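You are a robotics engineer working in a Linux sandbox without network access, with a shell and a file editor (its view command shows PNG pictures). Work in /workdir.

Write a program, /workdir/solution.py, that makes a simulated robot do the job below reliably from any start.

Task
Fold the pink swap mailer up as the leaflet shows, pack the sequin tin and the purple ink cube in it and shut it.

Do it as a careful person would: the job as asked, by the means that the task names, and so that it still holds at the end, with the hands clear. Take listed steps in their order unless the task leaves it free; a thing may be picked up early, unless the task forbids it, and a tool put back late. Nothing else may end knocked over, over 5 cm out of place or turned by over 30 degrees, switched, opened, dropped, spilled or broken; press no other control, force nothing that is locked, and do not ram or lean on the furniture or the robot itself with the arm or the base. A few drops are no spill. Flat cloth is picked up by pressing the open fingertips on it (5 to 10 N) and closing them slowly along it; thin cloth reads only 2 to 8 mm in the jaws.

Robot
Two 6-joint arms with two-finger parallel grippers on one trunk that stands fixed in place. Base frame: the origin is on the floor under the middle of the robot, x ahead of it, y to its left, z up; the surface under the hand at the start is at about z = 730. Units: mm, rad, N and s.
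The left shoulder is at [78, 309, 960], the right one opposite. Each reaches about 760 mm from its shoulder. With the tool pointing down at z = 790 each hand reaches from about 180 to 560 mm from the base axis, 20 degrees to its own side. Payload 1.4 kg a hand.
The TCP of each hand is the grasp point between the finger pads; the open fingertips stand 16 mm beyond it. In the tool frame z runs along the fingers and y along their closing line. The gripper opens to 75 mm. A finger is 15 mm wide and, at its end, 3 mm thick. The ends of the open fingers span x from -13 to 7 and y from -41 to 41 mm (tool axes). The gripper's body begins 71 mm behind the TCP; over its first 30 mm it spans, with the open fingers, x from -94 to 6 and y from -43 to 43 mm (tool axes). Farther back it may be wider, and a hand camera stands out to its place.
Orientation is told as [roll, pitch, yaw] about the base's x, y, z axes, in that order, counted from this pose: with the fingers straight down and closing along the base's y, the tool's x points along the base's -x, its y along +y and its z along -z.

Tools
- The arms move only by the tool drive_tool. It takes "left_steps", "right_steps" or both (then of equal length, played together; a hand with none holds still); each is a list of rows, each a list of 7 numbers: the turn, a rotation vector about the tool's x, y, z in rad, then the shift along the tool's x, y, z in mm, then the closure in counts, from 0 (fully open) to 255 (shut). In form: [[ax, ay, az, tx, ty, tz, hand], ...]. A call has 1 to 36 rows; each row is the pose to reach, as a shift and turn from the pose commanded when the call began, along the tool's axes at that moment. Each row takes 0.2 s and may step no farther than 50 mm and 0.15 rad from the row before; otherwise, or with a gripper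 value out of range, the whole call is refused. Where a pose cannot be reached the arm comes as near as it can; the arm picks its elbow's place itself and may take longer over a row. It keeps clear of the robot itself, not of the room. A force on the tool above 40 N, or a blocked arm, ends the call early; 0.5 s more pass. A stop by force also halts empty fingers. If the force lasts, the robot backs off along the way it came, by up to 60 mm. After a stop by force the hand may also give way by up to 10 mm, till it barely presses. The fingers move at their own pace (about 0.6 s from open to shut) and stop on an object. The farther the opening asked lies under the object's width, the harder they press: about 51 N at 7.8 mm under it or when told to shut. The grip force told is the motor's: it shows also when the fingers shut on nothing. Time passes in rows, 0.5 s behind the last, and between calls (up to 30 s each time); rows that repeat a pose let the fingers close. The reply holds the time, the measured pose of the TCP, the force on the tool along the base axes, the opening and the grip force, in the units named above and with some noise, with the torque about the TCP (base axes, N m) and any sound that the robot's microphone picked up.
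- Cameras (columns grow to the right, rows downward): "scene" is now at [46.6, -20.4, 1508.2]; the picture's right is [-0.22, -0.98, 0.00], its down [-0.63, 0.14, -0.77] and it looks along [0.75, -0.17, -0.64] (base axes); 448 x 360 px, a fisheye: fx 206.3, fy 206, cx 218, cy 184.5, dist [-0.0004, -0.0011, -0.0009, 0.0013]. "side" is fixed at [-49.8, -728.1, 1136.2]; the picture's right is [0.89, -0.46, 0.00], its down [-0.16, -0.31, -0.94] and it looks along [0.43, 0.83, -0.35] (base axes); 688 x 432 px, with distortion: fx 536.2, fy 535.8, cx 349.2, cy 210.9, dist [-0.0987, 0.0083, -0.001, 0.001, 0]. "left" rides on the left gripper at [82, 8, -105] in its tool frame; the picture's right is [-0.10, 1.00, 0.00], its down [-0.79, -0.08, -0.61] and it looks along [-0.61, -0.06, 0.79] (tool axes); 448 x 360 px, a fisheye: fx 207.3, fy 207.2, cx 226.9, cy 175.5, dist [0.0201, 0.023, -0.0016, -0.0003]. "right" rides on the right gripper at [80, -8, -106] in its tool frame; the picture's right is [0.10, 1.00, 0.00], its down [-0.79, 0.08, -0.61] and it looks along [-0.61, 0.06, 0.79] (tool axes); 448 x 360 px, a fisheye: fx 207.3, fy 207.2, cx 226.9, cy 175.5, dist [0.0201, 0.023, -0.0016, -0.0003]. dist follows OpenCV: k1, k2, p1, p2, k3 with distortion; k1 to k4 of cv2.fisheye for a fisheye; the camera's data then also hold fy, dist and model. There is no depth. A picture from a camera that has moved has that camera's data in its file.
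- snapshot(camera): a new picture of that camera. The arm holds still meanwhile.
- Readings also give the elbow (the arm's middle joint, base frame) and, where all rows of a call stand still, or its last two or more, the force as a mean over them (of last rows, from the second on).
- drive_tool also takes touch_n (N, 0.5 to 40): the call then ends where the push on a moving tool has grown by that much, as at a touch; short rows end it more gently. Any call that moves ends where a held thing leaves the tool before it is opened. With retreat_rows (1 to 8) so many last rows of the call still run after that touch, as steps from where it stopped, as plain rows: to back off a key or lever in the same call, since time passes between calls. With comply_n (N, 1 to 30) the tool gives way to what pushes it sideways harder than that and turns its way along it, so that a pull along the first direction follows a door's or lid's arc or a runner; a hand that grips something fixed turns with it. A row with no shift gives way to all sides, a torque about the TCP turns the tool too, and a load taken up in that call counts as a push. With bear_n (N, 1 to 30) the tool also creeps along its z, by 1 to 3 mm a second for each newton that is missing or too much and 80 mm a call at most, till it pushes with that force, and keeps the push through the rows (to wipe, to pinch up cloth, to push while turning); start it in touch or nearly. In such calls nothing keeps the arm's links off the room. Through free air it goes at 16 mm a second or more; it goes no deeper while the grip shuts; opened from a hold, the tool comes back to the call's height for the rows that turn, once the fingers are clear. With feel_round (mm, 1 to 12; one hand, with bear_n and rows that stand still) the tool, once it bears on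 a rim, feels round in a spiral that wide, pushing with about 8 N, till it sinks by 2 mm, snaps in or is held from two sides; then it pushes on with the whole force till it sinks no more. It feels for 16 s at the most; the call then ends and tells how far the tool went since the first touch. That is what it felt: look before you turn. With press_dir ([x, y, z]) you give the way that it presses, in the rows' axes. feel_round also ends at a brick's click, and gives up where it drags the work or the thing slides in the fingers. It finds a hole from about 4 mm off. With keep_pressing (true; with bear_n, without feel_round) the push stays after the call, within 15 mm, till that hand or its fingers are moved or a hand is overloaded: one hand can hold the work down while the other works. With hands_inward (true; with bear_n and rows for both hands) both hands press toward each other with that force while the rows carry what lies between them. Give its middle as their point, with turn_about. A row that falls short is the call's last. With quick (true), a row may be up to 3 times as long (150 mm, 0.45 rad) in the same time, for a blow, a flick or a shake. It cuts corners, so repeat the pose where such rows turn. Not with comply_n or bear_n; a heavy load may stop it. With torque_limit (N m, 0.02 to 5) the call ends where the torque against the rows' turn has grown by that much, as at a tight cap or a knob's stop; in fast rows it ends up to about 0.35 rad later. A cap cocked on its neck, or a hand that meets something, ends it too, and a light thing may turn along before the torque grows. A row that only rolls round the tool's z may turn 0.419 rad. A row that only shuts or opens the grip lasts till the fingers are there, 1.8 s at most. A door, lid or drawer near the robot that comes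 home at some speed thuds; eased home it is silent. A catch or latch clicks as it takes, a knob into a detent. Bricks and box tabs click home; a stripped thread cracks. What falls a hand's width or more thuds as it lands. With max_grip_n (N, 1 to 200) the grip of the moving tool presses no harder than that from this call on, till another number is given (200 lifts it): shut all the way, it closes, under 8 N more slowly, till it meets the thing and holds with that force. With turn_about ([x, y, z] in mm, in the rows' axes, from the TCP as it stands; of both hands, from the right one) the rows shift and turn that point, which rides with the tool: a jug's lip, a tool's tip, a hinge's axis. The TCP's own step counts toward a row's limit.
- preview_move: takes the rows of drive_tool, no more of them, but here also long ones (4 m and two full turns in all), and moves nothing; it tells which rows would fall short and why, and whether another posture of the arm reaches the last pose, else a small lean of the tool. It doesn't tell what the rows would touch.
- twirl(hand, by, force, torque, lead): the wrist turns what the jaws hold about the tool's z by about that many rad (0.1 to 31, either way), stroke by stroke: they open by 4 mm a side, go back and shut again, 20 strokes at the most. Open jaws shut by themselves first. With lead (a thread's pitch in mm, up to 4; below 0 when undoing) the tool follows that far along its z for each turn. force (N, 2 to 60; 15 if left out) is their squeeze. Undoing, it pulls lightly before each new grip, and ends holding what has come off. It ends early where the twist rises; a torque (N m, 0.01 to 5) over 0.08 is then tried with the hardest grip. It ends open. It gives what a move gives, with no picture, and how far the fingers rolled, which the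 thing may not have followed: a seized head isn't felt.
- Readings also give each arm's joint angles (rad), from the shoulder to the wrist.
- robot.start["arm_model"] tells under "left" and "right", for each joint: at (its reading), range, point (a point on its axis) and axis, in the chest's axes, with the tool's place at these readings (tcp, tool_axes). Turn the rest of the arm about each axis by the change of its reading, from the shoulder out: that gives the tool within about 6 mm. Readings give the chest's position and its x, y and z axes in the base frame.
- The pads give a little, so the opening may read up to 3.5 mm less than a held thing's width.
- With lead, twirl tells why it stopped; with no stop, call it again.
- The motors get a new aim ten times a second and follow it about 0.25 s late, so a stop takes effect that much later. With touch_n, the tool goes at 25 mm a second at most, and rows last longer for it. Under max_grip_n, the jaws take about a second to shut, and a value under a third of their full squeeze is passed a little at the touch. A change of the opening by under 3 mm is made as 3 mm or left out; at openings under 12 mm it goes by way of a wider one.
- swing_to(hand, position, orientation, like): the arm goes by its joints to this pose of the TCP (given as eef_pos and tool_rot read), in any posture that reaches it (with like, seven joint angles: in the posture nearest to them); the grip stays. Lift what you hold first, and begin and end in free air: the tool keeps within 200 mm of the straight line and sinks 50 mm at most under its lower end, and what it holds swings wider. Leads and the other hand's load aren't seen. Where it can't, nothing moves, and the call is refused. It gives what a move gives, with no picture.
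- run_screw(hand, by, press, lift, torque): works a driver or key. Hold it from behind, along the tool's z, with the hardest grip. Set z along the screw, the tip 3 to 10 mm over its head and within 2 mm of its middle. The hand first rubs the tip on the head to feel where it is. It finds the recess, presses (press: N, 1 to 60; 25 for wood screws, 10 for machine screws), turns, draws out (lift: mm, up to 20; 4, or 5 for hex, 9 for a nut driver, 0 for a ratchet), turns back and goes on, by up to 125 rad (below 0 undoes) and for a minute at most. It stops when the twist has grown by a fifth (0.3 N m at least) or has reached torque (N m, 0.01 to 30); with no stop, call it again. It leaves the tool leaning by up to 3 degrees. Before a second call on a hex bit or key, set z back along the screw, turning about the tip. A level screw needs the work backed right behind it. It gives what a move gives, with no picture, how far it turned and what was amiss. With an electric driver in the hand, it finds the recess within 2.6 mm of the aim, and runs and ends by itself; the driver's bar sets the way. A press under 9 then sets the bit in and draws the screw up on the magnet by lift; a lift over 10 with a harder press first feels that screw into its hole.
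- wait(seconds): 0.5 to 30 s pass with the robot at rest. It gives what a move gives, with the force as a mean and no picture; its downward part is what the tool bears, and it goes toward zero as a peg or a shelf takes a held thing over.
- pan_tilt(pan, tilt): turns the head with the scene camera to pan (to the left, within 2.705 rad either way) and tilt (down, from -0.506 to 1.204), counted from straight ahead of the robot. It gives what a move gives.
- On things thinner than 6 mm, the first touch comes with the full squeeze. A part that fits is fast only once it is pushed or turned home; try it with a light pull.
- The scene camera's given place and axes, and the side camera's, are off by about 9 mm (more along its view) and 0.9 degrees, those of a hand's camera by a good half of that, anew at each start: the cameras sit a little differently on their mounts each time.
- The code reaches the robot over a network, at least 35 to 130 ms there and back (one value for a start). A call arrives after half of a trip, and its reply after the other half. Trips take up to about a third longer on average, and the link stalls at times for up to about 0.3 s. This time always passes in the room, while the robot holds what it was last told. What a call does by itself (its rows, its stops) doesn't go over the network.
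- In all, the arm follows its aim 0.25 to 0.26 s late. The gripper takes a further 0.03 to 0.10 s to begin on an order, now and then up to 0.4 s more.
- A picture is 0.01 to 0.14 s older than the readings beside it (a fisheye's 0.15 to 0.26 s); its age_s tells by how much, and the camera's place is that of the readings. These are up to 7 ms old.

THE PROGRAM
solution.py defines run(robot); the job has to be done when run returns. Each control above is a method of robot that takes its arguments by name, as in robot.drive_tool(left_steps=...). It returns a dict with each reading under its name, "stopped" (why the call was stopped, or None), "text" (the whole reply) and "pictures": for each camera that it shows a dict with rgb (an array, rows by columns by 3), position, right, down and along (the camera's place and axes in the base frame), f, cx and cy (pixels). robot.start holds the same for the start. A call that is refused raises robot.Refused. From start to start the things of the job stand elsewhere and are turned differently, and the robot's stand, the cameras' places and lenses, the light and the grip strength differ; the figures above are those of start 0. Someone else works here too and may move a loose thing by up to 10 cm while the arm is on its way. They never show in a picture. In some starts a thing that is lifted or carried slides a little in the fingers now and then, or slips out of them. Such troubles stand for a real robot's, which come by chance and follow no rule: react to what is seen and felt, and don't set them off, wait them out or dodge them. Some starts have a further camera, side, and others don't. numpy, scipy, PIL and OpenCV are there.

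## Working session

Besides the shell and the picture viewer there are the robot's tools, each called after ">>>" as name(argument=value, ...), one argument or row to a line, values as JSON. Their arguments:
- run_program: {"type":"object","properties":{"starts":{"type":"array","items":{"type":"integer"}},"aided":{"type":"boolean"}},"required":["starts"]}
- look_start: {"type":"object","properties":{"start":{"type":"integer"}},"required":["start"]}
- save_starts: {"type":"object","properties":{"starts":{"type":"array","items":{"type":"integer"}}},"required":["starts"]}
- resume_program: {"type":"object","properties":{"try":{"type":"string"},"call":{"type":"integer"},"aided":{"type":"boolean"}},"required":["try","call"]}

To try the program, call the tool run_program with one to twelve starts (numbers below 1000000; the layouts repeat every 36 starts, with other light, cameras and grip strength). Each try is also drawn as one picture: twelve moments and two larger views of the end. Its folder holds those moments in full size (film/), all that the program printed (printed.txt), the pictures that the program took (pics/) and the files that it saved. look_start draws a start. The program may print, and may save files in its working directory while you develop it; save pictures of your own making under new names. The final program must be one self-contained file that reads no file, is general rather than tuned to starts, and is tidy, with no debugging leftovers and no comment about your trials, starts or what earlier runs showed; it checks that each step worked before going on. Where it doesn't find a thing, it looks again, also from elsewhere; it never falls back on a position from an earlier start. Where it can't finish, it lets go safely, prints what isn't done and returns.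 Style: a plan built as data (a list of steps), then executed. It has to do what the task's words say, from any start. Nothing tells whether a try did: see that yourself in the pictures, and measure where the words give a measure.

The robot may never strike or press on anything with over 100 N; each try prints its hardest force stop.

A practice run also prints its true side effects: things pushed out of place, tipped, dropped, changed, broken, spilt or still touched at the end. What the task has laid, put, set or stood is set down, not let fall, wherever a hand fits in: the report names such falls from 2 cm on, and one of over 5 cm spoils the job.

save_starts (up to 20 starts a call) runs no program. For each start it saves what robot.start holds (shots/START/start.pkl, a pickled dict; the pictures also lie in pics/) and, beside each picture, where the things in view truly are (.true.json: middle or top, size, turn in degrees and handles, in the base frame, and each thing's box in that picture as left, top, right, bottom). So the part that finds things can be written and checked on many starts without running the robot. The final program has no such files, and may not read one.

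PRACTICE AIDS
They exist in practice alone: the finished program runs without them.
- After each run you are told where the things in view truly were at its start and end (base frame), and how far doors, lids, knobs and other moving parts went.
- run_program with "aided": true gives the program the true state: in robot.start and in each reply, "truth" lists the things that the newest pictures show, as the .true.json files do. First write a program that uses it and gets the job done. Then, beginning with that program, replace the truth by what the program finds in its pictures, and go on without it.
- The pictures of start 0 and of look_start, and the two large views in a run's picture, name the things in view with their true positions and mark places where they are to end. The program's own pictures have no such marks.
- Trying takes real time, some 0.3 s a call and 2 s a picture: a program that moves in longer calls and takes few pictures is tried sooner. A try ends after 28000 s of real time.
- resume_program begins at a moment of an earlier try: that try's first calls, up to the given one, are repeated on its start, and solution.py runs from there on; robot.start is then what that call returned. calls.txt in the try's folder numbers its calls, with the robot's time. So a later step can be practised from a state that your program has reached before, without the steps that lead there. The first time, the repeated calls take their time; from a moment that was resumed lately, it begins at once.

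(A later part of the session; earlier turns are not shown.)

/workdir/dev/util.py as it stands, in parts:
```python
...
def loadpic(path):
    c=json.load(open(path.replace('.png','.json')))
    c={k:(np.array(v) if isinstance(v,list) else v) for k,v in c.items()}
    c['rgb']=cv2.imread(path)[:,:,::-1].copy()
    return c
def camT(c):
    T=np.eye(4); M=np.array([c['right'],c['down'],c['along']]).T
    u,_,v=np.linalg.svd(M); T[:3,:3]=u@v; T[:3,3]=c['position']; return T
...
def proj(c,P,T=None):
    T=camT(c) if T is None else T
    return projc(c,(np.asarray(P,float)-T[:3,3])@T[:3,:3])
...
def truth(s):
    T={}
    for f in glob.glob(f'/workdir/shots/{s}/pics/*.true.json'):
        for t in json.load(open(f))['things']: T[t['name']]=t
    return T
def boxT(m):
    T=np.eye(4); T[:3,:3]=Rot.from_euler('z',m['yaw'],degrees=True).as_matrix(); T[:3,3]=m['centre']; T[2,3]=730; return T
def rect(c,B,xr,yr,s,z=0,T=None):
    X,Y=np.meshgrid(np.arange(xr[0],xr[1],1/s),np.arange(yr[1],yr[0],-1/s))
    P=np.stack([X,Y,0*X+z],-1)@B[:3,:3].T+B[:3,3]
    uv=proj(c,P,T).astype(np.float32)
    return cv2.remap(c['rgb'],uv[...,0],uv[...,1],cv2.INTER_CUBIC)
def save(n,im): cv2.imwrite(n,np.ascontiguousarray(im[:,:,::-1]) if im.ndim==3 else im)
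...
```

View /tmp/a.png

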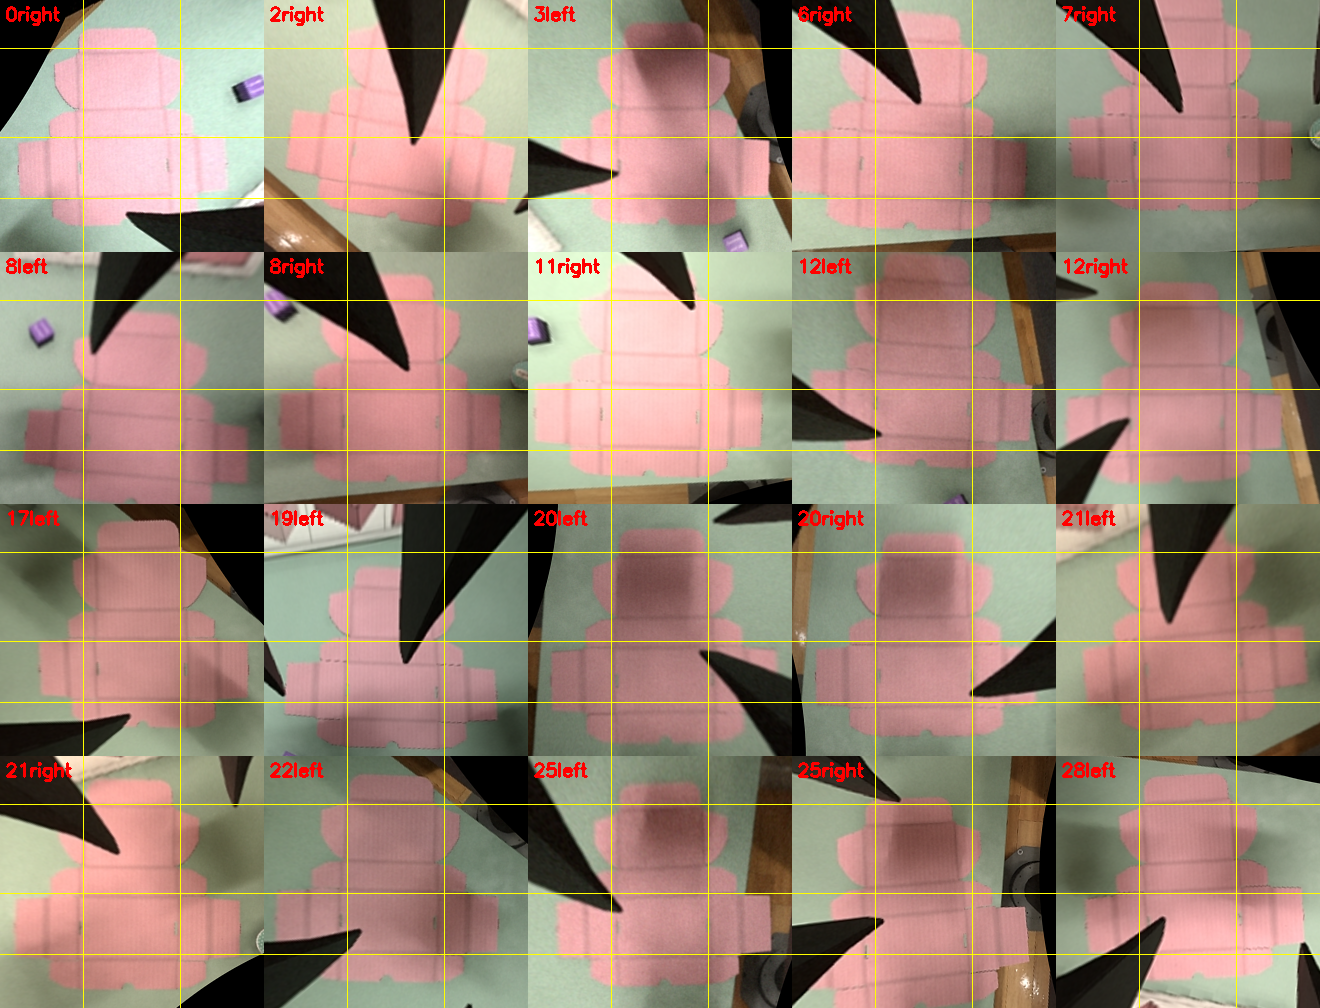

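```bash
cd /workdir/dev; cat > tmpl.py <<'EOF'
from util import *
from scipy.optimize import least_squares
from scipy.ndimage import map_coordinates
HALF=[(0,-88),(8,-91),(12,-99),(78.5,-99),(112,-94),(122,-84),(122,-58),(117,-52.5),(122,-51),(128.8,-51),(133.7,-48),(180,-48),(180,48),(133.7,48),(128.8,51),(122,51),(117,52.5),(122,58),(122,84),(112,94),(78.5,99),(73,100),(88,108),(100,124),(107,145),(107,180),(73,196),(70,199),(69,228),(58,240.5),(0,240.5)]
def outline(H=HALF):
    H=np.array(H,float); return np.vstack([H,(H*[-1,1])[::-1][1:-1]])
def samples(O,step=4):
    P=[];N=[]
    for a,b in zip(O,np.roll(O,-1,0)):
        L=np.linalg.norm(b-a); n=int(L/step)
        if L<10: continue
        for i in range(n): P.append(a+(b-a)*(i+.5)/n); N.append([(b-a)[1]/L,-(b-a)[0]/L])
    P=np.array(P);N=np.array(N)
    return np.c_[P,np.ones(len(P))*1.0],np.c_[N,np.zeros(len(P))]
def pink(rgb):
    f=cv2.GaussianBlur(rgb.astype(np.float32),(0,0),0.7)
    return (f[...,0]-f[...,1])/(f[...,0]+f[...,1]+20), f.mean(2)
def delta(T,x):
    T=T.copy(); T[:3,:3]=Rot.from_rotvec(x[:3]).as_matrix()@T[:3,:3]; T[:3,3]+=x[3:6]; return T
def fit(c,B,T=None,O=None):
    T=camT(c) if T is None else T
    P,N=samples(outline() if O is None else O); P=P@B[:3,:3].T+B[:3,3]; N=N@B[:3,:3].T
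    pk,v=pink(c['rgb'])
    for w in (30,25,20,15,10,6,4,3,3):
        uv=proj(c,P,T); t=proj(c,P+np.cross([0,0,1],N),T)-uv; n=np.c_[t[:,1],-t[:,0]]; n/=np.linalg.norm(n,axis=1)[:,None]
        n*=np.sign(((proj(c,P+N,T)-uv)*n).sum(1))[:,None]
        s=np.arange(-w-2,w+2.01,0.25); q=uv[:,None]+s[None,:,None]*n[:,None]
        a=map_coordinates(pk,[q[...,1],q[...,0]],order=1); b=map_coordinates(v,[q[...,1],q[...,0]],order=1)
        g=a[:,4:-12]-a[:,12:-4]; g[(b[:,:-16]<70)|(b[:,16:]<70)|(a[:,16:]>0)|(a[:,:-16]<0.02)]=0
        k=g.argmax(1); ok=g.max(1)>0.04
        m=(uv+s[8:-8][k][:,None]*n)[ok]
        r=least_squares(lambda x:((proj(c,P[ok],delta(T,x))-m)*n[ok]).sum(1),np.zeros(6),x_scale=[.01]*3+[3]*3,loss='cauchy',f_scale=max(.5,w/6))
        T=delta(T,r.x)
    return T,ok.mean(),np.median(abs(r.fun))
if __name__=='__main__':
    ims=[]
    for s in range(36):
      B=boxT(truth(s)['pink swap mailer'])
      for h in ('left','right'):
        c=loadpic(f'../shots/{s}/pics/000_{h}.png')
        if np.linalg.norm(c['position'][:2]-B[:2,3])>260: continue
        T,f,e=fit(c,B); T0=camT(c)
        d=pickle.load(open(f'../shots/{s}/start.pkl','rb'))
        tcp=np.r_[d[h+'_eef_pos'],1]
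        print(s,h,round(f,2),round(e,2),np.degrees(Rot.from_matrix(T[:3,:3]@T0[:3,:3].T).as_rotvec()),T[:3,3]-T0[:3,3],(T@np.linalg.inv(T0)@tcp-tcp)[:3])
        if f>0.6 and e<0.5:
            im=rect(c,B,(-200,200),(-115,255),3,1,T).astype(np.float32)
            im*=np.array([230,160,170])/np.median(im[600:900,400:800].reshape(-1,3),0)
            ims+= [im,im[:,::-1]]
    im=np.clip(np.median(ims,0),0,255).astype(np.uint8)
    np.save('/tmp/tm.npy',im)
    im=np.ascontiguousarray(im)
    O=outline(); O=O[O[:,0]>=0]
    cv2.polylines(im,[np.int32(np.c_[(O[:,0]+200)*3-.5,(255-O[:,1])*3]*16)],False,(0,0,255),1,cv2.LINE_AA,4)
    for x in range(-200,1,10):
        for y in range(-110,255,10): cv2.circle(im,((x+200)*3,(255-y)*3),2 if x%50==0 and y%50==0 else 0,(0,0,0),-1)
    save('/tmp/a.png',im)
EOF
python3 tmpl.py
```

```text
0 right 0.88 0.46 [ 0.83  0.21 -1.9 ] [4.13 3.49 7.94] [3.98 2.38 7.75]
1 right 0.79 0.31 [-0.37  0.8   0.09] [10.21  1.63 -1.69] [ 8.69  1.06 -2.86]
2 right 0.81 0.46 [-1.01  0.58  9.01] [ 11.7  -16.76  -9.26] [  8.57  -6.07 -10.3 ]
3 left 0.65 0.26 [ 1.26 -1.56  0.73] [-6.01 -6.98  7.54] [-3.04 -3.63  9.58]
3 right 0.46 0.29 [-0.08 -1.77  0.33] [-4.9  -2.24 -5.56] [-1.63 -1.93 -2.99]
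6 right 0.8 0.4 [-4.71  1.29  1.27] [12.22 17.23 -4.96] [ 9.65  9.99 -7.17]
7 left 0.79 0.4 [2.6  0.43 1.95] [-3.23 -9.04 -1.05] [-3.9  -1.47 -1.82]
7 right 0.87 0.28 [-2.39  5.46 -0.32] [ 4.61 11.96 19.9 ] [-5.87  6.92 12.32]
8 left 0.88 0.48 [ 2.55 -5.63  5.87] [ -9.95 -27.44  -2.17] [  0.6  -14.18   5.96]
8 right 0.84 0.48 [-2.48  2.32 -0.05] [16.89  9.   10.87] [12.47  4.2   7.39]
11 right 0.91 0.46 [-2.86  1.52  1.34] [7.65 7.09 5.18] [4.58 3.49 2.72]
12 left 0.82 0.49 [4.03 1.34 2.96] [  5.09 -10.01  14.01] [ 2.7   1.68 12.  ]
12 right 0.83 0.47 [1.21 3.62 0.61] [  4.11 -14.    12.6 ] [ -2.79 -10.91   7.95]
17 left 0.77 0.28 [ 0.54 -3.76  0.46] [-10.45 -11.1   -2.16] [-3.41 -9.44  3.09]
17 right 0.75 0.28 [ 4.59 -1.53 -3.58] [ -0.5   -1.73 -10.87] [ 2.97  1.69 -7.88]
18 right 0.75 0.25 [-0.14 -0.04 -1.32] [ 4.34 -3.21 -7.71] [ 4.55 -5.36 -7.67]
19 left 0.83 0.31 [-1.29 -5.42  1.92] [ -9.43 -12.83  -9.98] [  0.66 -12.37  -1.9 ]
20 left 0.88 0.47 [ 0.31  0.1  -0.61] [  1.49   3.53 -13.87] [  1.21   3.26 -14.06]
20 right 0.89 0.48 [0.83 1.31 0.25] [ 8.43  2.5  -2.13] [ 5.89  4.43 -3.84]
21 left 0.83 0.46 [ 2.88 -1.23 -4.37] [-1.48 -0.68 -0.71] [ 0.19 -1.37  0.59]
21 right 0.83 0.26 [-1.23  1.18  0.17] [12.89  3.26 -4.47] [10.62  1.14 -6.29]
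22 left 0.88 0.26 [2.2  0.1  1.67] [-4.76 -7.24  0.81] [-4.78 -0.8   0.46]
25 left 0.75 0.33 [-0.02  0.1  -1.86] [11.32  2.91  2.79] [10.83  0.34  2.65]
25 right 0.64 0.49 [-2.42  5.61 -3.72] [ 18.28 -11.11   5.29] [  7.63 -20.84  -2.45]
28 left 0.9 0.34 [ 0.61 -2.3  -2.84] [-0.9  -3.95 -8.82] [ 2.91 -6.78 -5.71]
28 right 0.9 0.49 [-2.34  1.43  0.62] [ 7.94  2.2  -0.92] [ 5.14 -1.39 -3.21]
35 left 0.8 0.3 [-2.61 -2.82  1.41] [ 0.5   5.06 -6.98] [ 5.96  2.2  -2.58]
```

View /tmp/a.png

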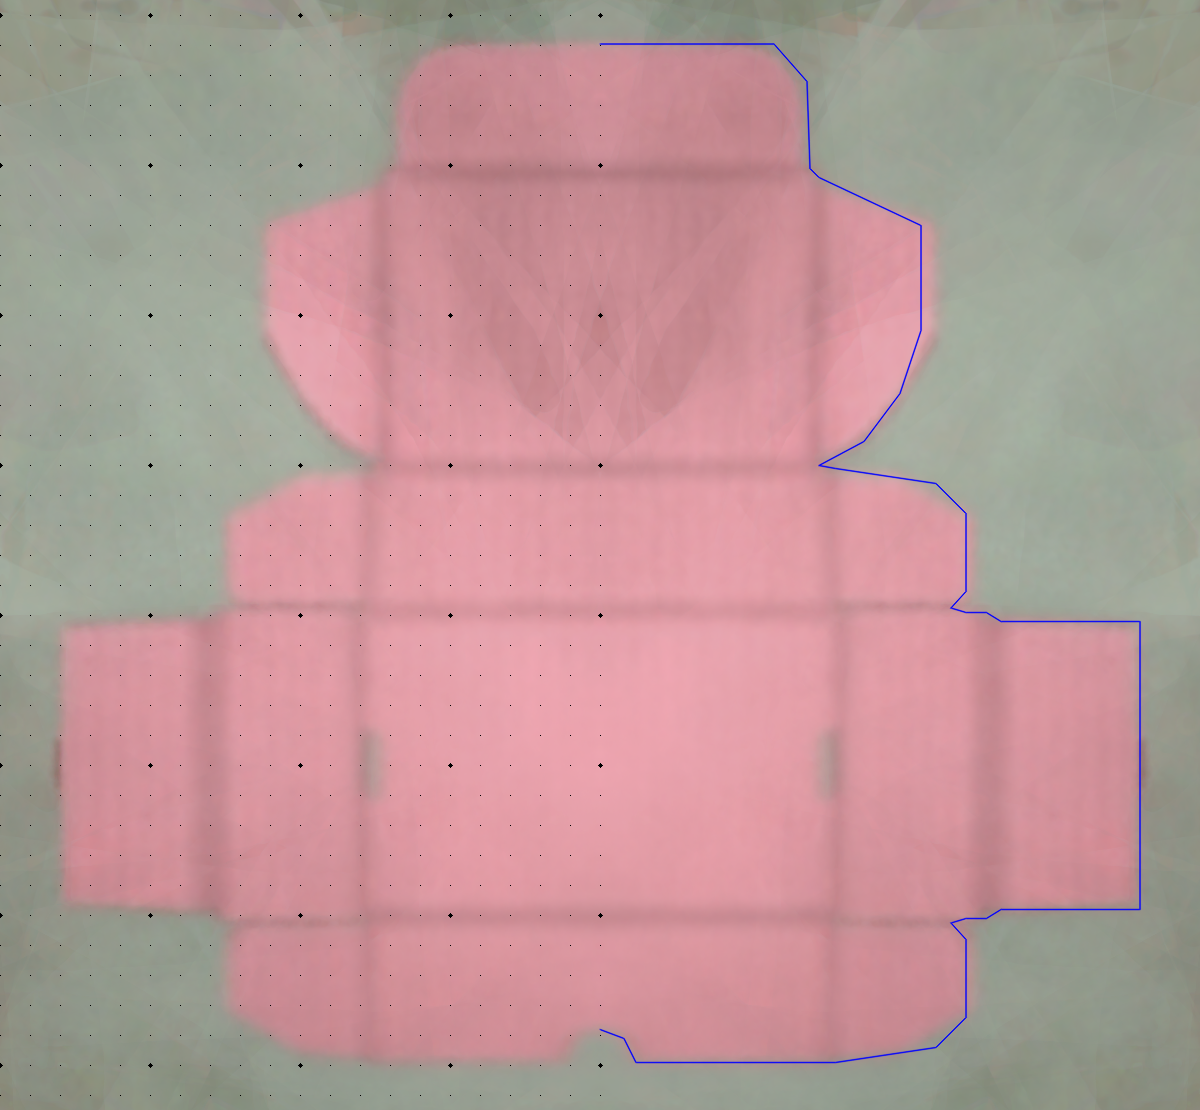

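```bash
cd /workdir/dev; cat > kin.py <<'EOF'
import numpy as np
from scipy.spatial.transform import Rotation as Rot
R0=np.diag([-1.,1,-1])
JOINTS=[0,1,3,4,5,6]
def pose(p,R):
    T=np.eye(4); T[:3,:3]=R; T[:3,3]=p; return T
def rpy(a): return Rot.from_euler('xyz',a).as_matrix()@R0
def inv(T): return pose(-T[:3,:3].T@T[:3,3],T[:3,:3].T)
def turn(axis,a):
    x,y,z=axis; K=np.array([[0,-z,y],[z,0,-x],[-y,x,0]])
    return np.eye(3)+np.sin(a)*K+(1-np.cos(a))*K@K
def rotvec(R): return Rot.from_matrix(R).as_rotvec()
class Chain:
    def __init__(s,m,chest):
        s.at=np.array(m['at'])[JOINTS]; s.range=np.array(m['range'])[JOINTS]
        s.point=np.array(m['point'])[JOINTS]@chest[:3,:3].T+chest[:3,3]
        s.axis=np.array(m['axis'])[JOINTS]@chest[:3,:3].T; s.axis/=np.linalg.norm(s.axis,axis=1)[:,None]
        s.tool=chest@pose(m['tcp'],Rot.from_matrix(np.array(m['tool_axes']).T).as_matrix())
    def frames(s,q):
        R=np.eye(3); p=np.zeros(3); P=[];A=[]
        for c,a,d in zip(s.point,s.axis,q-s.at):
            P.append(R@c+p); A.append(R@a); R=R@turn(a,d); p=P[-1]-R@c
        return pose(p,R)@s.tool,np.array(P),np.array(A)
    def fk(s,q): return s.frames(q)[0]
    def ik(s,T,q,n=30):
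        q=np.array(q,float)
        for _ in range(n):
            F,P,A=s.frames(q)
            e=np.r_[T[:3,3]-F[:3,3],200*rotvec(T[:3,:3]@F[:3,:3].T)]
            if np.linalg.norm(e)<0.02: break
            J=np.vstack([np.cross(A,F[:3,3]-P).T,200*A.T])
            d=np.linalg.solve(J.T@J+9*np.eye(6),J.T@e); d*=min(1,0.5/abs(d).max())
            q=np.clip(q+d,s.range[:,0],s.range[:,1])
        return q,np.linalg.norm(e)
def chain(start,h):
    return Chain(start['arm_model'][h],pose(start['chest position'],np.array(start['chest axes']).T))
def orient(az,tilt,roll=0,side=0):
    "fingers lean out by tilt toward azimuth az, hand rolled about its own z"
    return Rot.from_euler('ZYXZ',[az,-tilt,side,roll],degrees=True).as_matrix()@R0
EOF
cd /workdir; cat > solution.py <<'EOF'
import sys,pickle,time; sys.path.insert(0,'/workdir/dev')
from kin import *
def run(robot):
    s=robot.start
    H=('left','right')
    cmd={h:pose(s[h+'_eef_pos'],rpy(s[h+'_tool_rot'])) for h in H}
    K={h:chain(s,h) for h in H}
    m=[t for t in s['truth'] if t['name']=='pink swap mailer'][0]
    a=np.radians(m['yaw']); c=np.array(m['centre'])+50*np.array([-np.sin(a),np.cos(a),0])
    def go(h,T,g=0,**k):
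        D=inv(cmd[h])@T; rv=rotvec(D[:3,:3]); d=D[:3,3]
        n=int(max(np.linalg.norm(rv)/0.12,np.linalg.norm(d)/30))+1
        rows=[list(rv*min(i,n)/n)+list(d*min(i,n)/n)+[g] for i in range(1,n+3)]
        r=robot.drive_tool(**{h+'_steps':rows},**k); cmd[h]=T
        if r['stopped']: print(r['stopped'])
        return r
    rng=np.random.default_rng(0); log=[]
    for h,sg in zip(H,(1,-1)): go(h,pose([300,sg*420,950],orient(sg*20,15)))
    t0=time.time()
    for h,sg in zip(H,(1,-1)):
        n=0
        while n<30:
            p=c+[rng.uniform(-60,60),rng.uniform(-70,70),rng.uniform(50,200)]
            az=np.degrees(np.arctan2(p[1]-sg*300,p[0]-60))
            T=pose(p,orient(az,rng.uniform(-10,40),rng.uniform(-80,80),rng.uniform(-25,25)))
            q,e=K[h].ik(T,K[h].at)
            if e>0.1 or q[2]<0.3 or (T@[82,0,-105,1])[2]<790: continue
            r=go(h,T,255 if n%3 else 0)
            pic=robot.snapshot(camera=h)['pictures'][h]
            log.append((h,T,{k:v for k,v in r.items() if k.startswith(h)},pic)); n+=1
        go(h,pose([300,sg*420,950],orient(sg*20,15)))
    robot.pan_tilt(pan=0,tilt=1.1)
    sc=robot.snapshot(camera='scene')['pictures']['scene']
    print(time.time()-t0)
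    pickle.dump((dict(s),m,log,sc),open('log.pkl','wb'))
EOF
```

```text
(no output)
```

>>> run_program(
  starts=[0,2,8],
  aided=true,
)

```text
start 0: the program crashed; ended at 0 s after 0 calls; force stops 0; side effects: none; picture: runs/004_start0/film.png
truly, at the start (base frame, mm): pink swap mailer middle [412.0, -37.0, 731.0], turned 48.0 degrees; sequin tin middle [276.0, -311.0, 739.0], turned 41.0 degrees; pink swap mailer inside top [409.0, -35.0, 732.0], turned 48.0 degrees; purple ink cube middle [468.0, 210.0, 739.0], turned -111.0 degrees; pink swap mailer left front ear middle [399.0, -161.0, 731.0], turned to -0.0 degrees (shut 90.0, open 0.0); pink swap mailer left inner wall middle [307.0, -153.0, 731.0], turned to -0.0 degrees (shut 90.0, open 0.0); pink swap mailer left wall top middle [324.0, -134.0, 731.0], turned to -0.0 degrees (shut 90.0, open 0.0); pink swap mailer left outer wall middle [342.0, -115.0, 731.0], turned to -0.0 degrees (shut 90.0, open 0.0); teal pennant middle [282.0, 485.0, 738.0], turned -90.0 degrees; purple pennant middle [352.0, 460.0, 738.0], turned -90.0 degrees; pink swap mailer front wall middle [468.0, -87.0, 731.0], turned to 0.0 degrees (shut 90.0, open 0.0); pink swap mailer left back ear middle [291.0, -62.0, 731.0], turned to 0.0 degrees (shut 90.0, open 0.0); yellow pennant middle [352.0, 535.0, 738.0], turned -90.0 degrees; pink pennant middle [282.0, 585.0, 738.0], turned -90.0 degrees; beige release board middle [387.0, 532.0, 732.0], turned -90.0 degrees; letter r sticker middle [422.0, 485.0, 738.0], turned -90.0 degrees
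truly, at the end (base frame, mm): pink swap mailer middle [412.0, -37.0, 731.0], turned 48.0 degrees; sequin tin middle [276.0, -311.0, 739.0], turned 41.0 degrees; pink swap mailer inside top [409.0, -35.0, 732.0], turned 48.0 degrees; purple ink cube middle [468.0, 210.0, 739.0], turned -111.0 degrees; pink swap mailer left front ear middle [399.0, -161.0, 731.0], turned to -0.0 degrees (shut 90.0, open 0.0); pink swap mailer left inner wall middle [307.0, -153.0, 731.0], turned to -0.0 degrees (shut 90.0, open 0.0); pink swap mailer left wall top middle [324.0, -134.0, 731.0], turned to -0.0 degrees (shut 90.0, open 0.0); pink swap mailer left outer wall middle [342.0, -115.0, 731.0], turned to -0.0 degrees (shut 90.0, open 0.0); teal pennant middle [282.0, 485.0, 738.0], turned -90.0 degrees; purple pennant middle [352.0, 460.0, 738.0], turned -90.0 degrees; pink swap mailer front wall middle [468.0, -87.0, 731.0], turned to 0.0 degrees (shut 90.0, open 0.0); pink swap mailer left back ear middle [291.0, -62.0, 731.0], turned to 0.0 degrees (shut 90.0, open 0.0); yellow pennant middle [352.0, 535.0, 738.0], turned -90.0 degrees; pink pennant middle [282.0, 585.0, 738.0], turned -90.0 degrees; beige release board middle [387.0, 532.0, 732.0], turned -90.0 degrees; letter r sticker middle [422.0, 485.0, 738.0], turned -90.0 degrees
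truly, parts that move: pink swap mailer left front ear turns from 90 (shut) to 0 (open) degrees: -0 at the start, -0 to -0 on the way, -0 at the end; pink swap mailer left inner wall turns from 90 (shut) to 0 (open) degrees: -0 at the start, -0 to -0 on the way, -0 at the end; pink swap mailer left wall top turns from 90 (shut) to 0 (open) degrees: -0 at the start, -0 to -0 on the way, -0 at the end; pink swap mailer left outer wall turns from 90 (shut) to 0 (open) degrees: -0 at the start, -0 to -0 on the way, -0 at the end; pink swap mailer front wall turns from 90 (shut) to 0 (open) degrees: 0 at the start, 0 to 0 on the way, 0 at the end; pink swap mailer left back ear turns from 90 (shut) to 0 (open) degrees: 0 at the start, 0 to 0 on the way, 0 at the end
Traceback (most recent call last):
  File "solution.py", line 18, in run
    for h,sg in zip(H,(1,-1)): go(h,pose([300,sg*420,950],orient(sg*20,15)))
                                                          ~~~~~~^^^^^^^^^^
  File "/workdir/dev/kin.py", line 39, in orient
    return Rot.from_euler('ZYXZ',[az,-tilt,side,roll],degrees=True).as_matrix()@R0
           ~~~~~~~~~~~~~~^^^^^^^^^^^^^^^^^^^^^^^^^^^^^^^^^^^^^^^^^^
  File "scipy/spatial/transform/_rotation.pyx", line 1413, in scipy.spatial.transform._rotation.Rotation.from_euler
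ValueError: Expected axis specification to be a non-empty string of upto 3 characters, got ZYXZ

start 2: the program crashed; ended at 0 s after 0 calls; force stops 0; side effects: none; picture: runs/004_start2/film.png
truly, at the start (base frame, mm): pink swap mailer middle [389.0, 27.0, 731.0], turned -57.0 degrees; sequin tin middle [431.0, -280.0, 739.0], turned 89.0 degrees; pink swap mailer inside top [393.0, 29.0, 732.0], turned -57.0 degrees; purple ink cube middle [520.0, 297.0, 739.0], turned 111.0 degrees; pink swap mailer right front ear middle [381.0, -97.0, 731.0], turned to -0.0 degrees (shut 90.0, open 0.0); pink swap mailer front wall middle [326.0, -14.0, 731.0], turned to 0.0 degrees (shut 90.0, open 0.0); pink swap mailer right outer wall middle [446.0, -62.0, 731.0], turned to -0.0 degrees (shut 90.0, open 0.0); pink swap mailer right wall top middle [460.0, -84.0, 731.0], turned to -0.0 degrees (shut 90.0, open 0.0); pink swap mailer right inner wall middle [474.0, -106.0, 731.0], turned to -0.0 degrees (shut 90.0, open 0.0); pink swap mailer left front ear middle [274.0, 72.0, 731.0], turned to -0.0 degrees (shut 90.0, open 0.0); teal pennant middle [332.0, 485.0, 738.0], turned -90.0 degrees; pink swap mailer right back ear middle [505.0, -19.0, 731.0], turned to 0.0 degrees (shut 90.0, open 0.0); pink swap mailer back wall middle [453.0, 67.0, 731.0], turned to -0.0 degrees (shut 90.0, open 0.0); pink pennant middle [332.0, 585.0, 738.0], turned -90.0 degrees; pink swap mailer left outer wall middle [333.0, 115.0, 731.0], turned to -0.0 degrees (shut 90.0, open 0.0); purple pennant middle [402.0, 460.0, 738.0], turned -90.0 degrees
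truly, at the end (base frame, mm): pink swap mailer middle [389.0, 27.0, 731.0], turned -57.0 degrees; sequin tin middle [431.0, -280.0, 739.0], turned 89.0 degrees; pink swap mailer inside top [393.0, 29.0, 732.0], turned -57.0 degrees; purple ink cube middle [520.0, 297.0, 739.0], turned 111.0 degrees; pink swap mailer right front ear middle [381.0, -97.0, 731.0], turned to -0.0 degrees (shut 90.0, open 0.0); pink swap mailer front wall middle [326.0, -14.0, 731.0], turned to 0.0 degrees (shut 90.0, open 0.0); pink swap mailer right outer wall middle [446.0, -62.0, 731.0], turned to -0.0 degrees (shut 90.0, open 0.0); pink swap mailer right wall top middle [460.0, -84.0, 731.0], turned to -0.0 degrees (shut 90.0, open 0.0); pink swap mailer right inner wall middle [474.0, -106.0, 731.0], turned to -0.0 degrees (shut 90.0, open 0.0); pink swap mailer left front ear middle [274.0, 72.0, 731.0], turned to -0.0 degrees (shut 90.0, open 0.0); teal pennant middle [332.0, 485.0, 738.0], turned -90.0 degrees; pink swap mailer right back ear middle [505.0, -19.0, 731.0], turned to 0.0 degrees (shut 90.0, open 0.0); pink swap mailer back wall middle [453.0, 67.0, 731.0], turned to -0.0 degrees (shut 90.0, open 0.0); pink pennant middle [332.0, 585.0, 738.0], turned -90.0 degrees; pink swap mailer left outer wall middle [333.0, 115.0, 731.0], turned to -0.0 degrees (shut 90.0, open 0.0); purple pennant middle [402.0, 460.0, 738.0], turned -90.0 degrees
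truly, parts that move: pink swap mailer right front ear turns from 90 (shut) to 0 (open) degrees: -0 at the start, -0 to -0 on the way, -0 at the end; pink swap mailer front wall turns from 90 (shut) to 0 (open) degrees: 0 at the start, 0 to 0 on the way, 0 at the end; pink swap mailer right outer wall turns from 90 (shut) to 0 (open) degrees: -0 at the start, -0 to -0 on the way, -0 at the end; pink swap mailer right wall top turns from 90 (shut) to 0 (open) degrees: -0 at the start, -0 to -0 on the way, -0 at the end; pink swap mailer right inner wall turns from 90 (shut) to 0 (open) degrees: -0 at the start, -0 to -0 on the way, -0 at the end; pink swap mailer left front ear turns from 90 (shut) to 0 (open) degrees: -0 at the start, -0 to -0 on the way, -0 at the end; pink swap mailer right back ear turns from 90 (shut) to 0 (open) degrees: 0 at the start, 0 to 0 on the way, 0 at the end; pink swap mailer back wall turns from 90 (shut) to 0 (open) degrees: -0 at the start, -0 to -0 on the way, -0 at the end
Traceback (most recent call last):
  File "solution.py", line 18, in run
    for h,sg in zip(H,(1,-1)): go(h,pose([300,sg*420,950],orient(sg*20,15)))
                                                          ~~~~~~^^^^^^^^^^
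  File "/workdir/dev/kin.py", line 39, in orient
    return Rot.from_euler('ZYXZ',[az,-tilt,side,roll],degrees=True).as_matrix()@R0
           ~~~~~~~~~~~~~~^^^^^^^^^^^^^^^^^^^^^^^^^^^^^^^^^^^^^^^^^^
  File "scipy/spatial/transform/_rotation.pyx", line 1413, in scipy.spatial.transform._rotation.Rotation.from_euler
ValueError: Expected axis specification to be a non-empty string of upto 3 characters, got ZYXZ

start 8: the program crashed; ended at 0 s after 0 calls; force stops 0; side effects: none; picture: runs/004_start8/film.png
truly, at the start (base frame, mm): pink swap mailer middle [347.0, 42.0, 731.0], turned -96.0 degrees; sequin tin middle [397.0, -184.0, 739.0], turned -117.0 degrees; pink swap mailer inside top [351.0, 42.0, 732.0], turned -96.0 degrees; purple ink cube middle [545.0, 195.0, 739.0], turned 31.0 degrees; pink swap mailer right inner wall middle [331.0, -114.0, 731.0], turned to -0.0 degrees (shut 90.0, open 0.0); pink swap mailer right wall top middle [334.0, -88.0, 731.0], turned to -0.0 degrees (shut 90.0, open 0.0); pink swap mailer right outer wall middle [336.0, -62.0, 731.0], turned to -0.0 degrees (shut 90.0, open 0.0); pink swap mailer left inner wall middle [363.0, 198.0, 731.0], turned to -0.0 degrees (shut 90.0, open 0.0); pink swap mailer left wall top middle [360.0, 173.0, 731.0], turned to -0.0 degrees (shut 90.0, open 0.0); pink swap mailer right front ear middle [264.0, -50.0, 731.0], turned to -0.0 degrees (shut 90.0, open 0.0); pink swap mailer left outer wall middle [357.0, 147.0, 731.0], turned to -0.0 degrees (shut 90.0, open 0.0); pink swap mailer left front ear middle [284.0, 149.0, 731.0], turned to -0.0 degrees (shut 90.0, open 0.0); pink swap mailer right back ear middle [410.0, -65.0, 731.0], turned to 0.0 degrees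 (shut 90.0, open 0.0); pink swap mailer left back ear middle [430.0, 134.0, 731.0], turned to 0.0 degrees (shut 90.0, open 0.0); pink swap mailer front wall middle [273.0, 50.0, 731.0], turned to 0.0 degrees (shut 90.0, open 0.0); pink swap mailer right lid wing middle [488.0, -63.0, 731.0], turned to 0.0 degrees (shut 90.0, open 0.0)
truly, at the end (base frame, mm): pink swap mailer middle [347.0, 42.0, 731.0], turned -96.0 degrees; sequin tin middle [397.0, -184.0, 739.0], turned -117.0 degrees; pink swap mailer inside top [351.0, 42.0, 732.0], turned -96.0 degrees; purple ink cube middle [545.0, 195.0, 739.0], turned 31.0 degrees; pink swap mailer right inner wall middle [331.0, -114.0, 731.0], turned to -0.0 degrees (shut 90.0, open 0.0); pink swap mailer right wall top middle [334.0, -88.0, 731.0], turned to -0.0 degrees (shut 90.0, open 0.0); pink swap mailer right outer wall middle [336.0, -62.0, 731.0], turned to -0.0 degrees (shut 90.0, open 0.0); pink swap mailer left inner wall middle [363.0, 198.0, 731.0], turned to -0.0 degrees (shut 90.0, open 0.0); pink swap mailer left wall top middle [360.0, 173.0, 731.0], turned to -0.0 degrees (shut 90.0, open 0.0); pink swap mailer right front ear middle [264.0, -50.0, 731.0], turned to -0.0 degrees (shut 90.0, open 0.0); pink swap mailer left outer wall middle [357.0, 147.0, 731.0], turned to -0.0 degrees (shut 90.0, open 0.0); pink swap mailer left front ear middle [284.0, 149.0, 731.0], turned to -0.0 degrees (shut 90.0, open 0.0); pink swap mailer right back ear middle [410.0, -65.0, 731.0], turned to 0.0 degrees (shut 90.0, open 0.0); pink swap mailer left back ear middle [430.0, 134.0, 731.0], turned to 0.0 degrees (shut 90.0, open 0.0); pink swap mailer front wall middle [273.0, 50.0, 731.0], turned to 0.0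 degrees (shut 90.0, open 0.0); pink swap mailer right lid wing middle [488.0, -63.0, 731.0], turned to 0.0 degrees (shut 90.0, open 0.0)
truly, parts that move: pink swap mailer right inner wall turns from 90 (shut) to 0 (open) degrees: -0 at the start, -0 to -0 on the way, -0 at the end; pink swap mailer right wall top turns from 90 (shut) to 0 (open) degrees: -0 at the start, -0 to -0 on the way, -0 at the end; pink swap mailer right outer wall turns from 90 (shut) to 0 (open) degrees: -0 at the start, -0 to -0 on the way, -0 at the end; pink swap mailer left inner wall turns from 90 (shut) to 0 (open) degrees: -0 at the start, -0 to -0 on the way, -0 at the end; pink swap mailer left wall top turns from 90 (shut) to 0 (open) degrees: -0 at the start, -0 to -0 on the way, -0 at the end; pink swap mailer right front ear turns from 90 (shut) to 0 (open) degrees: -0 at the start, -0 to -0 on the way, -0 at the end; pink swap mailer left outer wall turns from 90 (shut) to 0 (open) degrees: -0 at the start, -0 to -0 on the way, -0 at the end; pink swap mailer left front ear turns from 90 (shut) to 0 (open) degrees: -0 at the start, -0 to -0 on the way, -0 at the end
Traceback (most recent call last):
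  File "solution.py", line 18, in run
    for h,sg in zip(H,(1,-1)): go(h,pose([300,sg*420,950],orient(sg*20,15)))
                                                          ~~~~~~^^^^^^^^^^
  File "/workdir/dev/kin.py", line 39, in orient
    return Rot.from_euler('ZYXZ',[az,-tilt,side,roll],degrees=True).as_matrix()@R0
           ~~~~~~~~~~~~~~^^^^^^^^^^^^^^^^^^^^^^^^^^^^^^^^^^^^^^^^^^
  File "scipy/spatial/transform/_rotation.pyx", line 1413, in scipy.spatial.transform._rotation.Rotation.from_euler
ValueError: Expected axis specification to be a non-empty string of upto 3 characters, got ZYXZ
```

```bash
cd /workdir/dev; sed -i "s/return Rot.from_euler('ZYXZ',\[az,-tilt,side,roll\],degrees=True).as_matrix()@R0/return Rot.from_euler('ZYX',[az,-tilt,side],degrees=True).as_matrix()@turn([0,0,1],np.radians(roll))@R0/" kin.py; python3 -c "
from kin import *
import pickle,time
s=pickle.load(open('../shots/0/start.pkl','rb'))
K=chain(s,'right'); t=time.time(); print(K.ik(pose([450,0,800],orient(30,20,40,10)),K.at),time.time()-t)
"
```

```text
(array([ 0.6609172 ,  0.80274075,  1.43459542,  0.53577862,  1.44436981,
       -0.56820012]), np.float64(0.0007093370644478796)) 0.004121303558349609
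```

>>> run_program(
  starts=[2,8],
  aided=true,
)

```text
start 2: the program ran to its end; ended at 195 s after 126 calls; force stops 0; side effects: none; picture: runs/005_start2/film.png
truly, at the start (base frame, mm): pink swap mailer middle [389.0, 27.0, 731.0], turned -57.0 degrees; sequin tin middle [431.0, -280.0, 739.0], turned 89.0 degrees; pink swap mailer inside top [393.0, 29.0, 732.0], turned -57.0 degrees; purple ink cube middle [520.0, 297.0, 739.0], turned 111.0 degrees; pink swap mailer right front ear middle [381.0, -97.0, 731.0], turned to -0.0 degrees (shut 90.0, open 0.0); pink swap mailer front wall middle [326.0, -14.0, 731.0], turned to 0.0 degrees (shut 90.0, open 0.0); pink swap mailer right outer wall middle [446.0, -62.0, 731.0], turned to -0.0 degrees (shut 90.0, open 0.0); pink swap mailer right wall top middle [460.0, -84.0, 731.0], turned to -0.0 degrees (shut 90.0, open 0.0); pink swap mailer right inner wall middle [474.0, -106.0, 731.0], turned to -0.0 degrees (shut 90.0, open 0.0); pink swap mailer left front ear middle [274.0, 72.0, 731.0], turned to -0.0 degrees (shut 90.0, open 0.0); teal pennant middle [332.0, 485.0, 738.0], turned -90.0 degrees; pink swap mailer right back ear middle [505.0, -19.0, 731.0], turned to 0.0 degrees (shut 90.0, open 0.0); pink swap mailer back wall middle [453.0, 67.0, 731.0], turned to -0.0 degrees (shut 90.0, open 0.0); pink pennant middle [332.0, 585.0, 738.0], turned -90.0 degrees; pink swap mailer left outer wall middle [333.0, 115.0, 731.0], turned to -0.0 degrees (shut 90.0, open 0.0); purple pennant middle [402.0, 460.0, 738.0], turned -90.0 degrees
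truly, at the end (base frame, mm): pink swap mailer middle [389.0, 27.0, 731.0], turned -57.0 degrees; sequin tin middle [431.0, -280.0, 739.0], turned 89.0 degrees; pink swap mailer inside top [393.0, 29.0, 732.0], turned -57.0 degrees; purple ink cube middle [520.0, 297.0, 739.0], turned 111.0 degrees; teal pennant middle [332.0, 485.0, 738.0], turned -90.0 degrees; purple pennant middle [402.0, 460.0, 738.0], turned -90.0 degrees; pink pennant middle [332.0, 585.0, 738.0], turned -90.0 degrees; beige release board middle [437.0, 532.0, 732.0], turned -90.0 degrees; letter t sticker middle [542.0, 460.0, 738.0], turned -90.0 degrees; letter u sticker middle [542.0, 535.0, 738.0], turned -90.0 degrees; pink swap mailer left inner wall middle [305.0, 159.0, 731.0], turned to -0.0 degrees (shut 90.0, open 0.0); pink swap mailer left wall top middle [319.0, 137.0, 731.0], turned to -0.0 degrees (shut 90.0, open 0.0); pink swap mailer left back ear middle [397.0, 151.0, 731.0], turned to 0.0 degrees (shut 90.0, open 0.0); pink swap mailer left lid wing middle [468.0, 183.0, 731.0], turned to 0.0 degrees (shut 90.0, open 0.0); pink swap mailer left outer wall middle [333.0, 115.0, 731.0], turned to -0.0 degrees (shut 90.0, open 0.0); pink swap mailer right front ear middle [381.0, -97.0, 731.0], turned to -0.0 degrees (shut 90.0, open 0.0)
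truly, parts that move: pink swap mailer right front ear turns from 90 (shut) to 0 (open) degrees: -0 at the start, -0 to -0 on the way, -0 at the end; pink swap mailer front wall turns from 90 (shut) to 0 (open) degrees: 0 at the start, 0 to 0 on the way, 0 at the end; pink swap mailer right outer wall turns from 90 (shut) to 0 (open) degrees: -0 at the start, -0 to -0 on the way, -0 at the end; pink swap mailer right wall top turns from 90 (shut) to 0 (open) degrees: -0 at the start, -0 to -0 on the way, -0 at the end; pink swap mailer right inner wall turns from 90 (shut) to 0 (open) degrees: -0 at the start, -0 to -0 on the way, -0 at the end; pink swap mailer left front ear turns from 90 (shut) to 0 (open) degrees: -0 at the start, -0 to -0 on the way, -0 at the end; pink swap mailer right back ear turns from 90 (shut) to 0 (open) degrees: 0 at the start, 0 to 0 on the way, 0 at the end; pink swap mailer back wall turns from 90 (shut) to 0 (open) degrees: -0 at the start, -0 to -0 on the way, -0 at the end
130.4769299030304

start 8: the program ran to its end; ended at 196 s after 126 calls; force stops 0; side effects: none; picture: runs/005_start8/film.png
truly, at the start (base frame, mm): pink swap mailer middle [347.0, 42.0, 731.0], turned -96.0 degrees; sequin tin middle [397.0, -184.0, 739.0], turned -117.0 degrees; pink swap mailer inside top [351.0, 42.0, 732.0], turned -96.0 degrees; purple ink cube middle [545.0, 195.0, 739.0], turned 31.0 degrees; pink swap mailer right inner wall middle [331.0, -114.0, 731.0], turned to -0.0 degrees (shut 90.0, open 0.0); pink swap mailer right wall top middle [334.0, -88.0, 731.0], turned to -0.0 degrees (shut 90.0, open 0.0); pink swap mailer right outer wall middle [336.0, -62.0, 731.0], turned to -0.0 degrees (shut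 90.0, open 0.0); pink swap mailer left inner wall middle [363.0, 198.0, 731.0], turned to -0.0 degrees (shut 90.0, open 0.0); pink swap mailer left wall top middle [360.0, 173.0, 731.0], turned to -0.0 degrees (shut 90.0, open 0.0); pink swap mailer right front ear middle [264.0, -50.0, 731.0], turned to -0.0 degrees (shut 90.0, open 0.0); pink swap mailer left outer wall middle [357.0, 147.0, 731.0], turned to -0.0 degrees (shut 90.0, open 0.0); pink swap mailer left front ear middle [284.0, 149.0, 731.0], turned to -0.0 degrees (shut 90.0, open 0.0); pink swap mailer right back ear middle [410.0, -65.0, 731.0], turned to 0.0 degrees (shut 90.0, open 0.0); pink swap mailer left back ear middle [430.0, 134.0, 731.0], turned to 0.0 degrees (shut 90.0, open 0.0); pink swap mailer front wall middle [273.0, 50.0, 731.0], turned to 0.0 degrees (shut 90.0, open 0.0); pink swap mailer right lid wing middle [488.0, -63.0, 731.0], turned to 0.0 degrees (shut 90.0, open 0.0)
truly, at the end (base frame, mm): pink swap mailer middle [347.0, 42.0, 731.0], turned -96.0 degrees; sequin tin middle [397.0, -184.0, 739.0], turned -117.0 degrees; pink swap mailer inside top [351.0, 42.0, 732.0], turned -96.0 degrees; purple ink cube middle [545.0, 195.0, 739.0], turned 31.0 degrees; pink swap mailer left inner wall middle [363.0, 198.0, 731.0], turned to -0.0 degrees (shut 90.0, open 0.0); purple pennant middle [402.0, 660.0, 738.0], turned -90.0 degrees; pink swap mailer left wall top middle [360.0, 173.0, 731.0], turned to -0.0 degrees (shut 90.0, open 0.0); pink swap mailer left front ear middle [284.0, 149.0, 731.0], turned to -0.0 degrees (shut 90.0, open 0.0); pink swap mailer left outer wall middle [357.0, 147.0, 731.0], turned to -0.0 degrees (shut 90.0, open 0.0); pink swap mailer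 right inner wall middle [331.0, -114.0, 731.0], turned to -0.0 degrees (shut 90.0, open 0.0); letter r sticker middle [472.0, 685.0, 738.0], turned -90.0 degrees; pink swap mailer left back ear middle [430.0, 134.0, 731.0], turned to 0.0 degrees (shut 90.0, open 0.0); pink swap mailer right wall top middle [334.0, -88.0, 731.0], turned to -0.0 degrees (shut 90.0, open 0.0); beige release board middle [437.0, 732.0, 732.0], turned -90.0 degrees; letter t sticker middle [542.0, 660.0, 738.0], turned -90.0 degrees; pink swap mailer right outer wall middle [336.0, -62.0, 731.0], turned to -0.0 degrees (shut 90.0, open 0.0)
truly, parts that move: pink swap mailer right inner wall turns from 90 (shut) to 0 (open) degrees: -0 at the start, -0 to -0 on the way, -0 at the end; pink swap mailer right wall top turns from 90 (shut) to 0 (open) degrees: -0 at the start, -0 to -0 on the way, -0 at the end; pink swap mailer right outer wall turns from 90 (shut) to 0 (open) degrees: -0 at the start, -0 to -0 on the way, -0 at the end; pink swap mailer left inner wall turns from 90 (shut) to 0 (open) degrees: -0 at the start, -0 to -0 on the way, -0 at the end; pink swap mailer left wall top turns from 90 (shut) to 0 (open) degrees: -0 at the start, -0 to -0 on the way, -0 at the end; pink swap mailer right front ear turns from 90 (shut) to 0 (open) degrees: -0 at the start, -0 to -0 on the way, -0 at the end; pink swap mailer left outer wall turns from 90 (shut) to 0 (open) degrees: -0 at the start, -0 to -0 on the way, -0 at the end; pink swap mailer left front ear turns from 90 (shut) to 0 (open) degrees: -0 at the start, -0 to -0 on the way, -0 at the end
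130.96475625038147
```

```bash
cd /workdir/dev; python3 - <<'EOF'
import re
s=open('tmpl.py').read()
s=re.sub(r"HALF=.*\n","HALF=[(0,-88),(8,-91),(12,-99),(78.5,-99),(78.6,-98),(102,-96),(124.3,-84),(124.3,-56),(121,-53),(124,-51.5),(128.8,-51.5),(133.7,-49),(179.5,-46),(179.5,-9),(182,-8),(182,0),(182,8),(179.5,9),(179.5,46),(133.7,49),(128.8,51.5),(124,51.5),(121,53),(124.3,56),(124.3,84),(102,96),(78.5,98),(73,102),(85,106),(100,121),(112,143),(112,180),(73,194),(68,199),(66.5,224),(62,234),(52,240.5),(0,240.5)]\n",s)
open('tmpl.py','w').write(s)
EOF
cat > cal1.py <<'EOF'
from tmpl import *
from kin import *
out={}
for st in (2,8):
    s,m,log,sc=pickle.load(open(f'../runs/005_start{st}/log.pkl','rb'))
    B=boxT(m)
    for h in ('left','right'):
        K=chain(s,h); L=[l for l in log if l[0]==h]
        Q=[np.array(l[2][h+'_joint angles'])[JOINTS] for l in L]
        TR=[pose(l[2][h+'_eef_pos'],rpy(l[2][h+'_tool_rot'])) for l in L]
        print(st,h,'fk-read',np.abs([K.fk(q)[:3,3]-T[:3,3] for q,T in zip(Q,TR)]).max(0),'cmd-read',np.mean([l[1][:3,3]-T[:3,3] for l,T in zip(L,TR)],0),np.std([l[1][:3,3]-T[:3,3] for l,T in zip(L,TR)],0))
        M=[inv(T)@camT(l[3]) for l,T in zip(L,TR)]
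        print(' mount',np.mean([x[:3,3] for x in M],0),np.std([x[:3,3] for x in M],0)); M=M[0]
        def model(x,q): return K.fk(q+x[:6])@M@delta(np.eye(4),x[6:12])
        x=np.zeros(12)
        for it in range(3):
            F=[fit(l[3],B,model(x,q)) for l,q in zip(L,Q)]
            ok=[i for i,f in enumerate(F) if f[1]>0.35 and f[2]<0.5]
            def res(x):
                r=[]
                for i in ok:
                    T=model(x,Q[i]); r.append(np.r_[F[i][0][:3,3]-T[:3,3],200*rotvec(F[i][0][:3,:3]@T[:3,:3].T)])
                return np.array(r)
            x=least_squares(lambda x:np.r_[res(x).ravel(),x[6:9]/0.01,x[9:]/5],x,loss='soft_l1').x
        r=res(x)
        print(' n',len(ok),'px',np.median([f[2] for f in F]).round(2),'off',np.degrees(x[:6]),'mount',np.degrees(x[6:9]),x[9:],'res',r.std(0)*[1,1,1,.286,.286,.286])
        out[st,h]=(K,M,x,[(i,Q[i],F[i][0]) for i in ok],Q)
pickle.dump(out,open('/tmp/cal1.pkl','wb'))
EOF
time python3 cal1.py
```

```text
2 left fk-read [0.57 0.59 0.66] cmd-read [ 0.17  0.31 -0.27] [0.87 0.98 2.21]
 mount [  78.88    8.07 -107.55] [0.18 0.18 0.13]
 n 30 px 0.24 off [ 0.79 -2.24  4.38 -6.12 -0.61 -0.62] mount [ 0.11 -0.15 -0.16] [ 1.16  2.96 -9.87] res [2.44 4.12 3.03 0.36 0.56 0.32]
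2 right fk-read [0.57 0.85 0.84] cmd-read [-0.12 -0.03  0.56] [0.61 1.12 2.38]
 mount [  81.82   -7.67 -108.3 ] [0.12 0.17 0.16]
 n 30 px 0.25 off [ 0.32  1.86 -2.7   3.    1.27 -8.53] mount [-0.15  0.19  0.1 ] [ 1.04 -1.79  7.23] res [2.47 3.3  1.84 0.32 0.29 0.35]
8 left fk-read [0.7  0.75 0.73] cmd-read [0.79 0.06 0.15] [0.96 1.23 1.62]
 mount [  78.89    8.02 -107.53] [0.16 0.16 0.2 ]
 n 30 px 0.25 off [ 2.23 -2.06  3.35 -5.78  4.28  7.62] mount [ 0.1  -0.15 -0.02] [-2.88  1.39 -6.7 ] res [2.5  4.04 2.79 0.47 0.5  0.37]
8 right fk-read [0.55 0.75 0.79] cmd-read [0.32 0.27 0.09] [0.74 1.06 2.3 ]
 mount [  82.46   -7.73 -107.83] [0.17 0.18 0.16]
 n 30 px 0.24 off [-0.7   1.09 -0.57  1.   -0.09 -1.4 ] mount [ 0.29 -0.22 -0.13] [-1.15  8.76  1.61] res [1.47 2.27 1.28 0.31 0.25 0.34]
real	0m23.867s
user	0m23.317s
sys	0m0.680s
```

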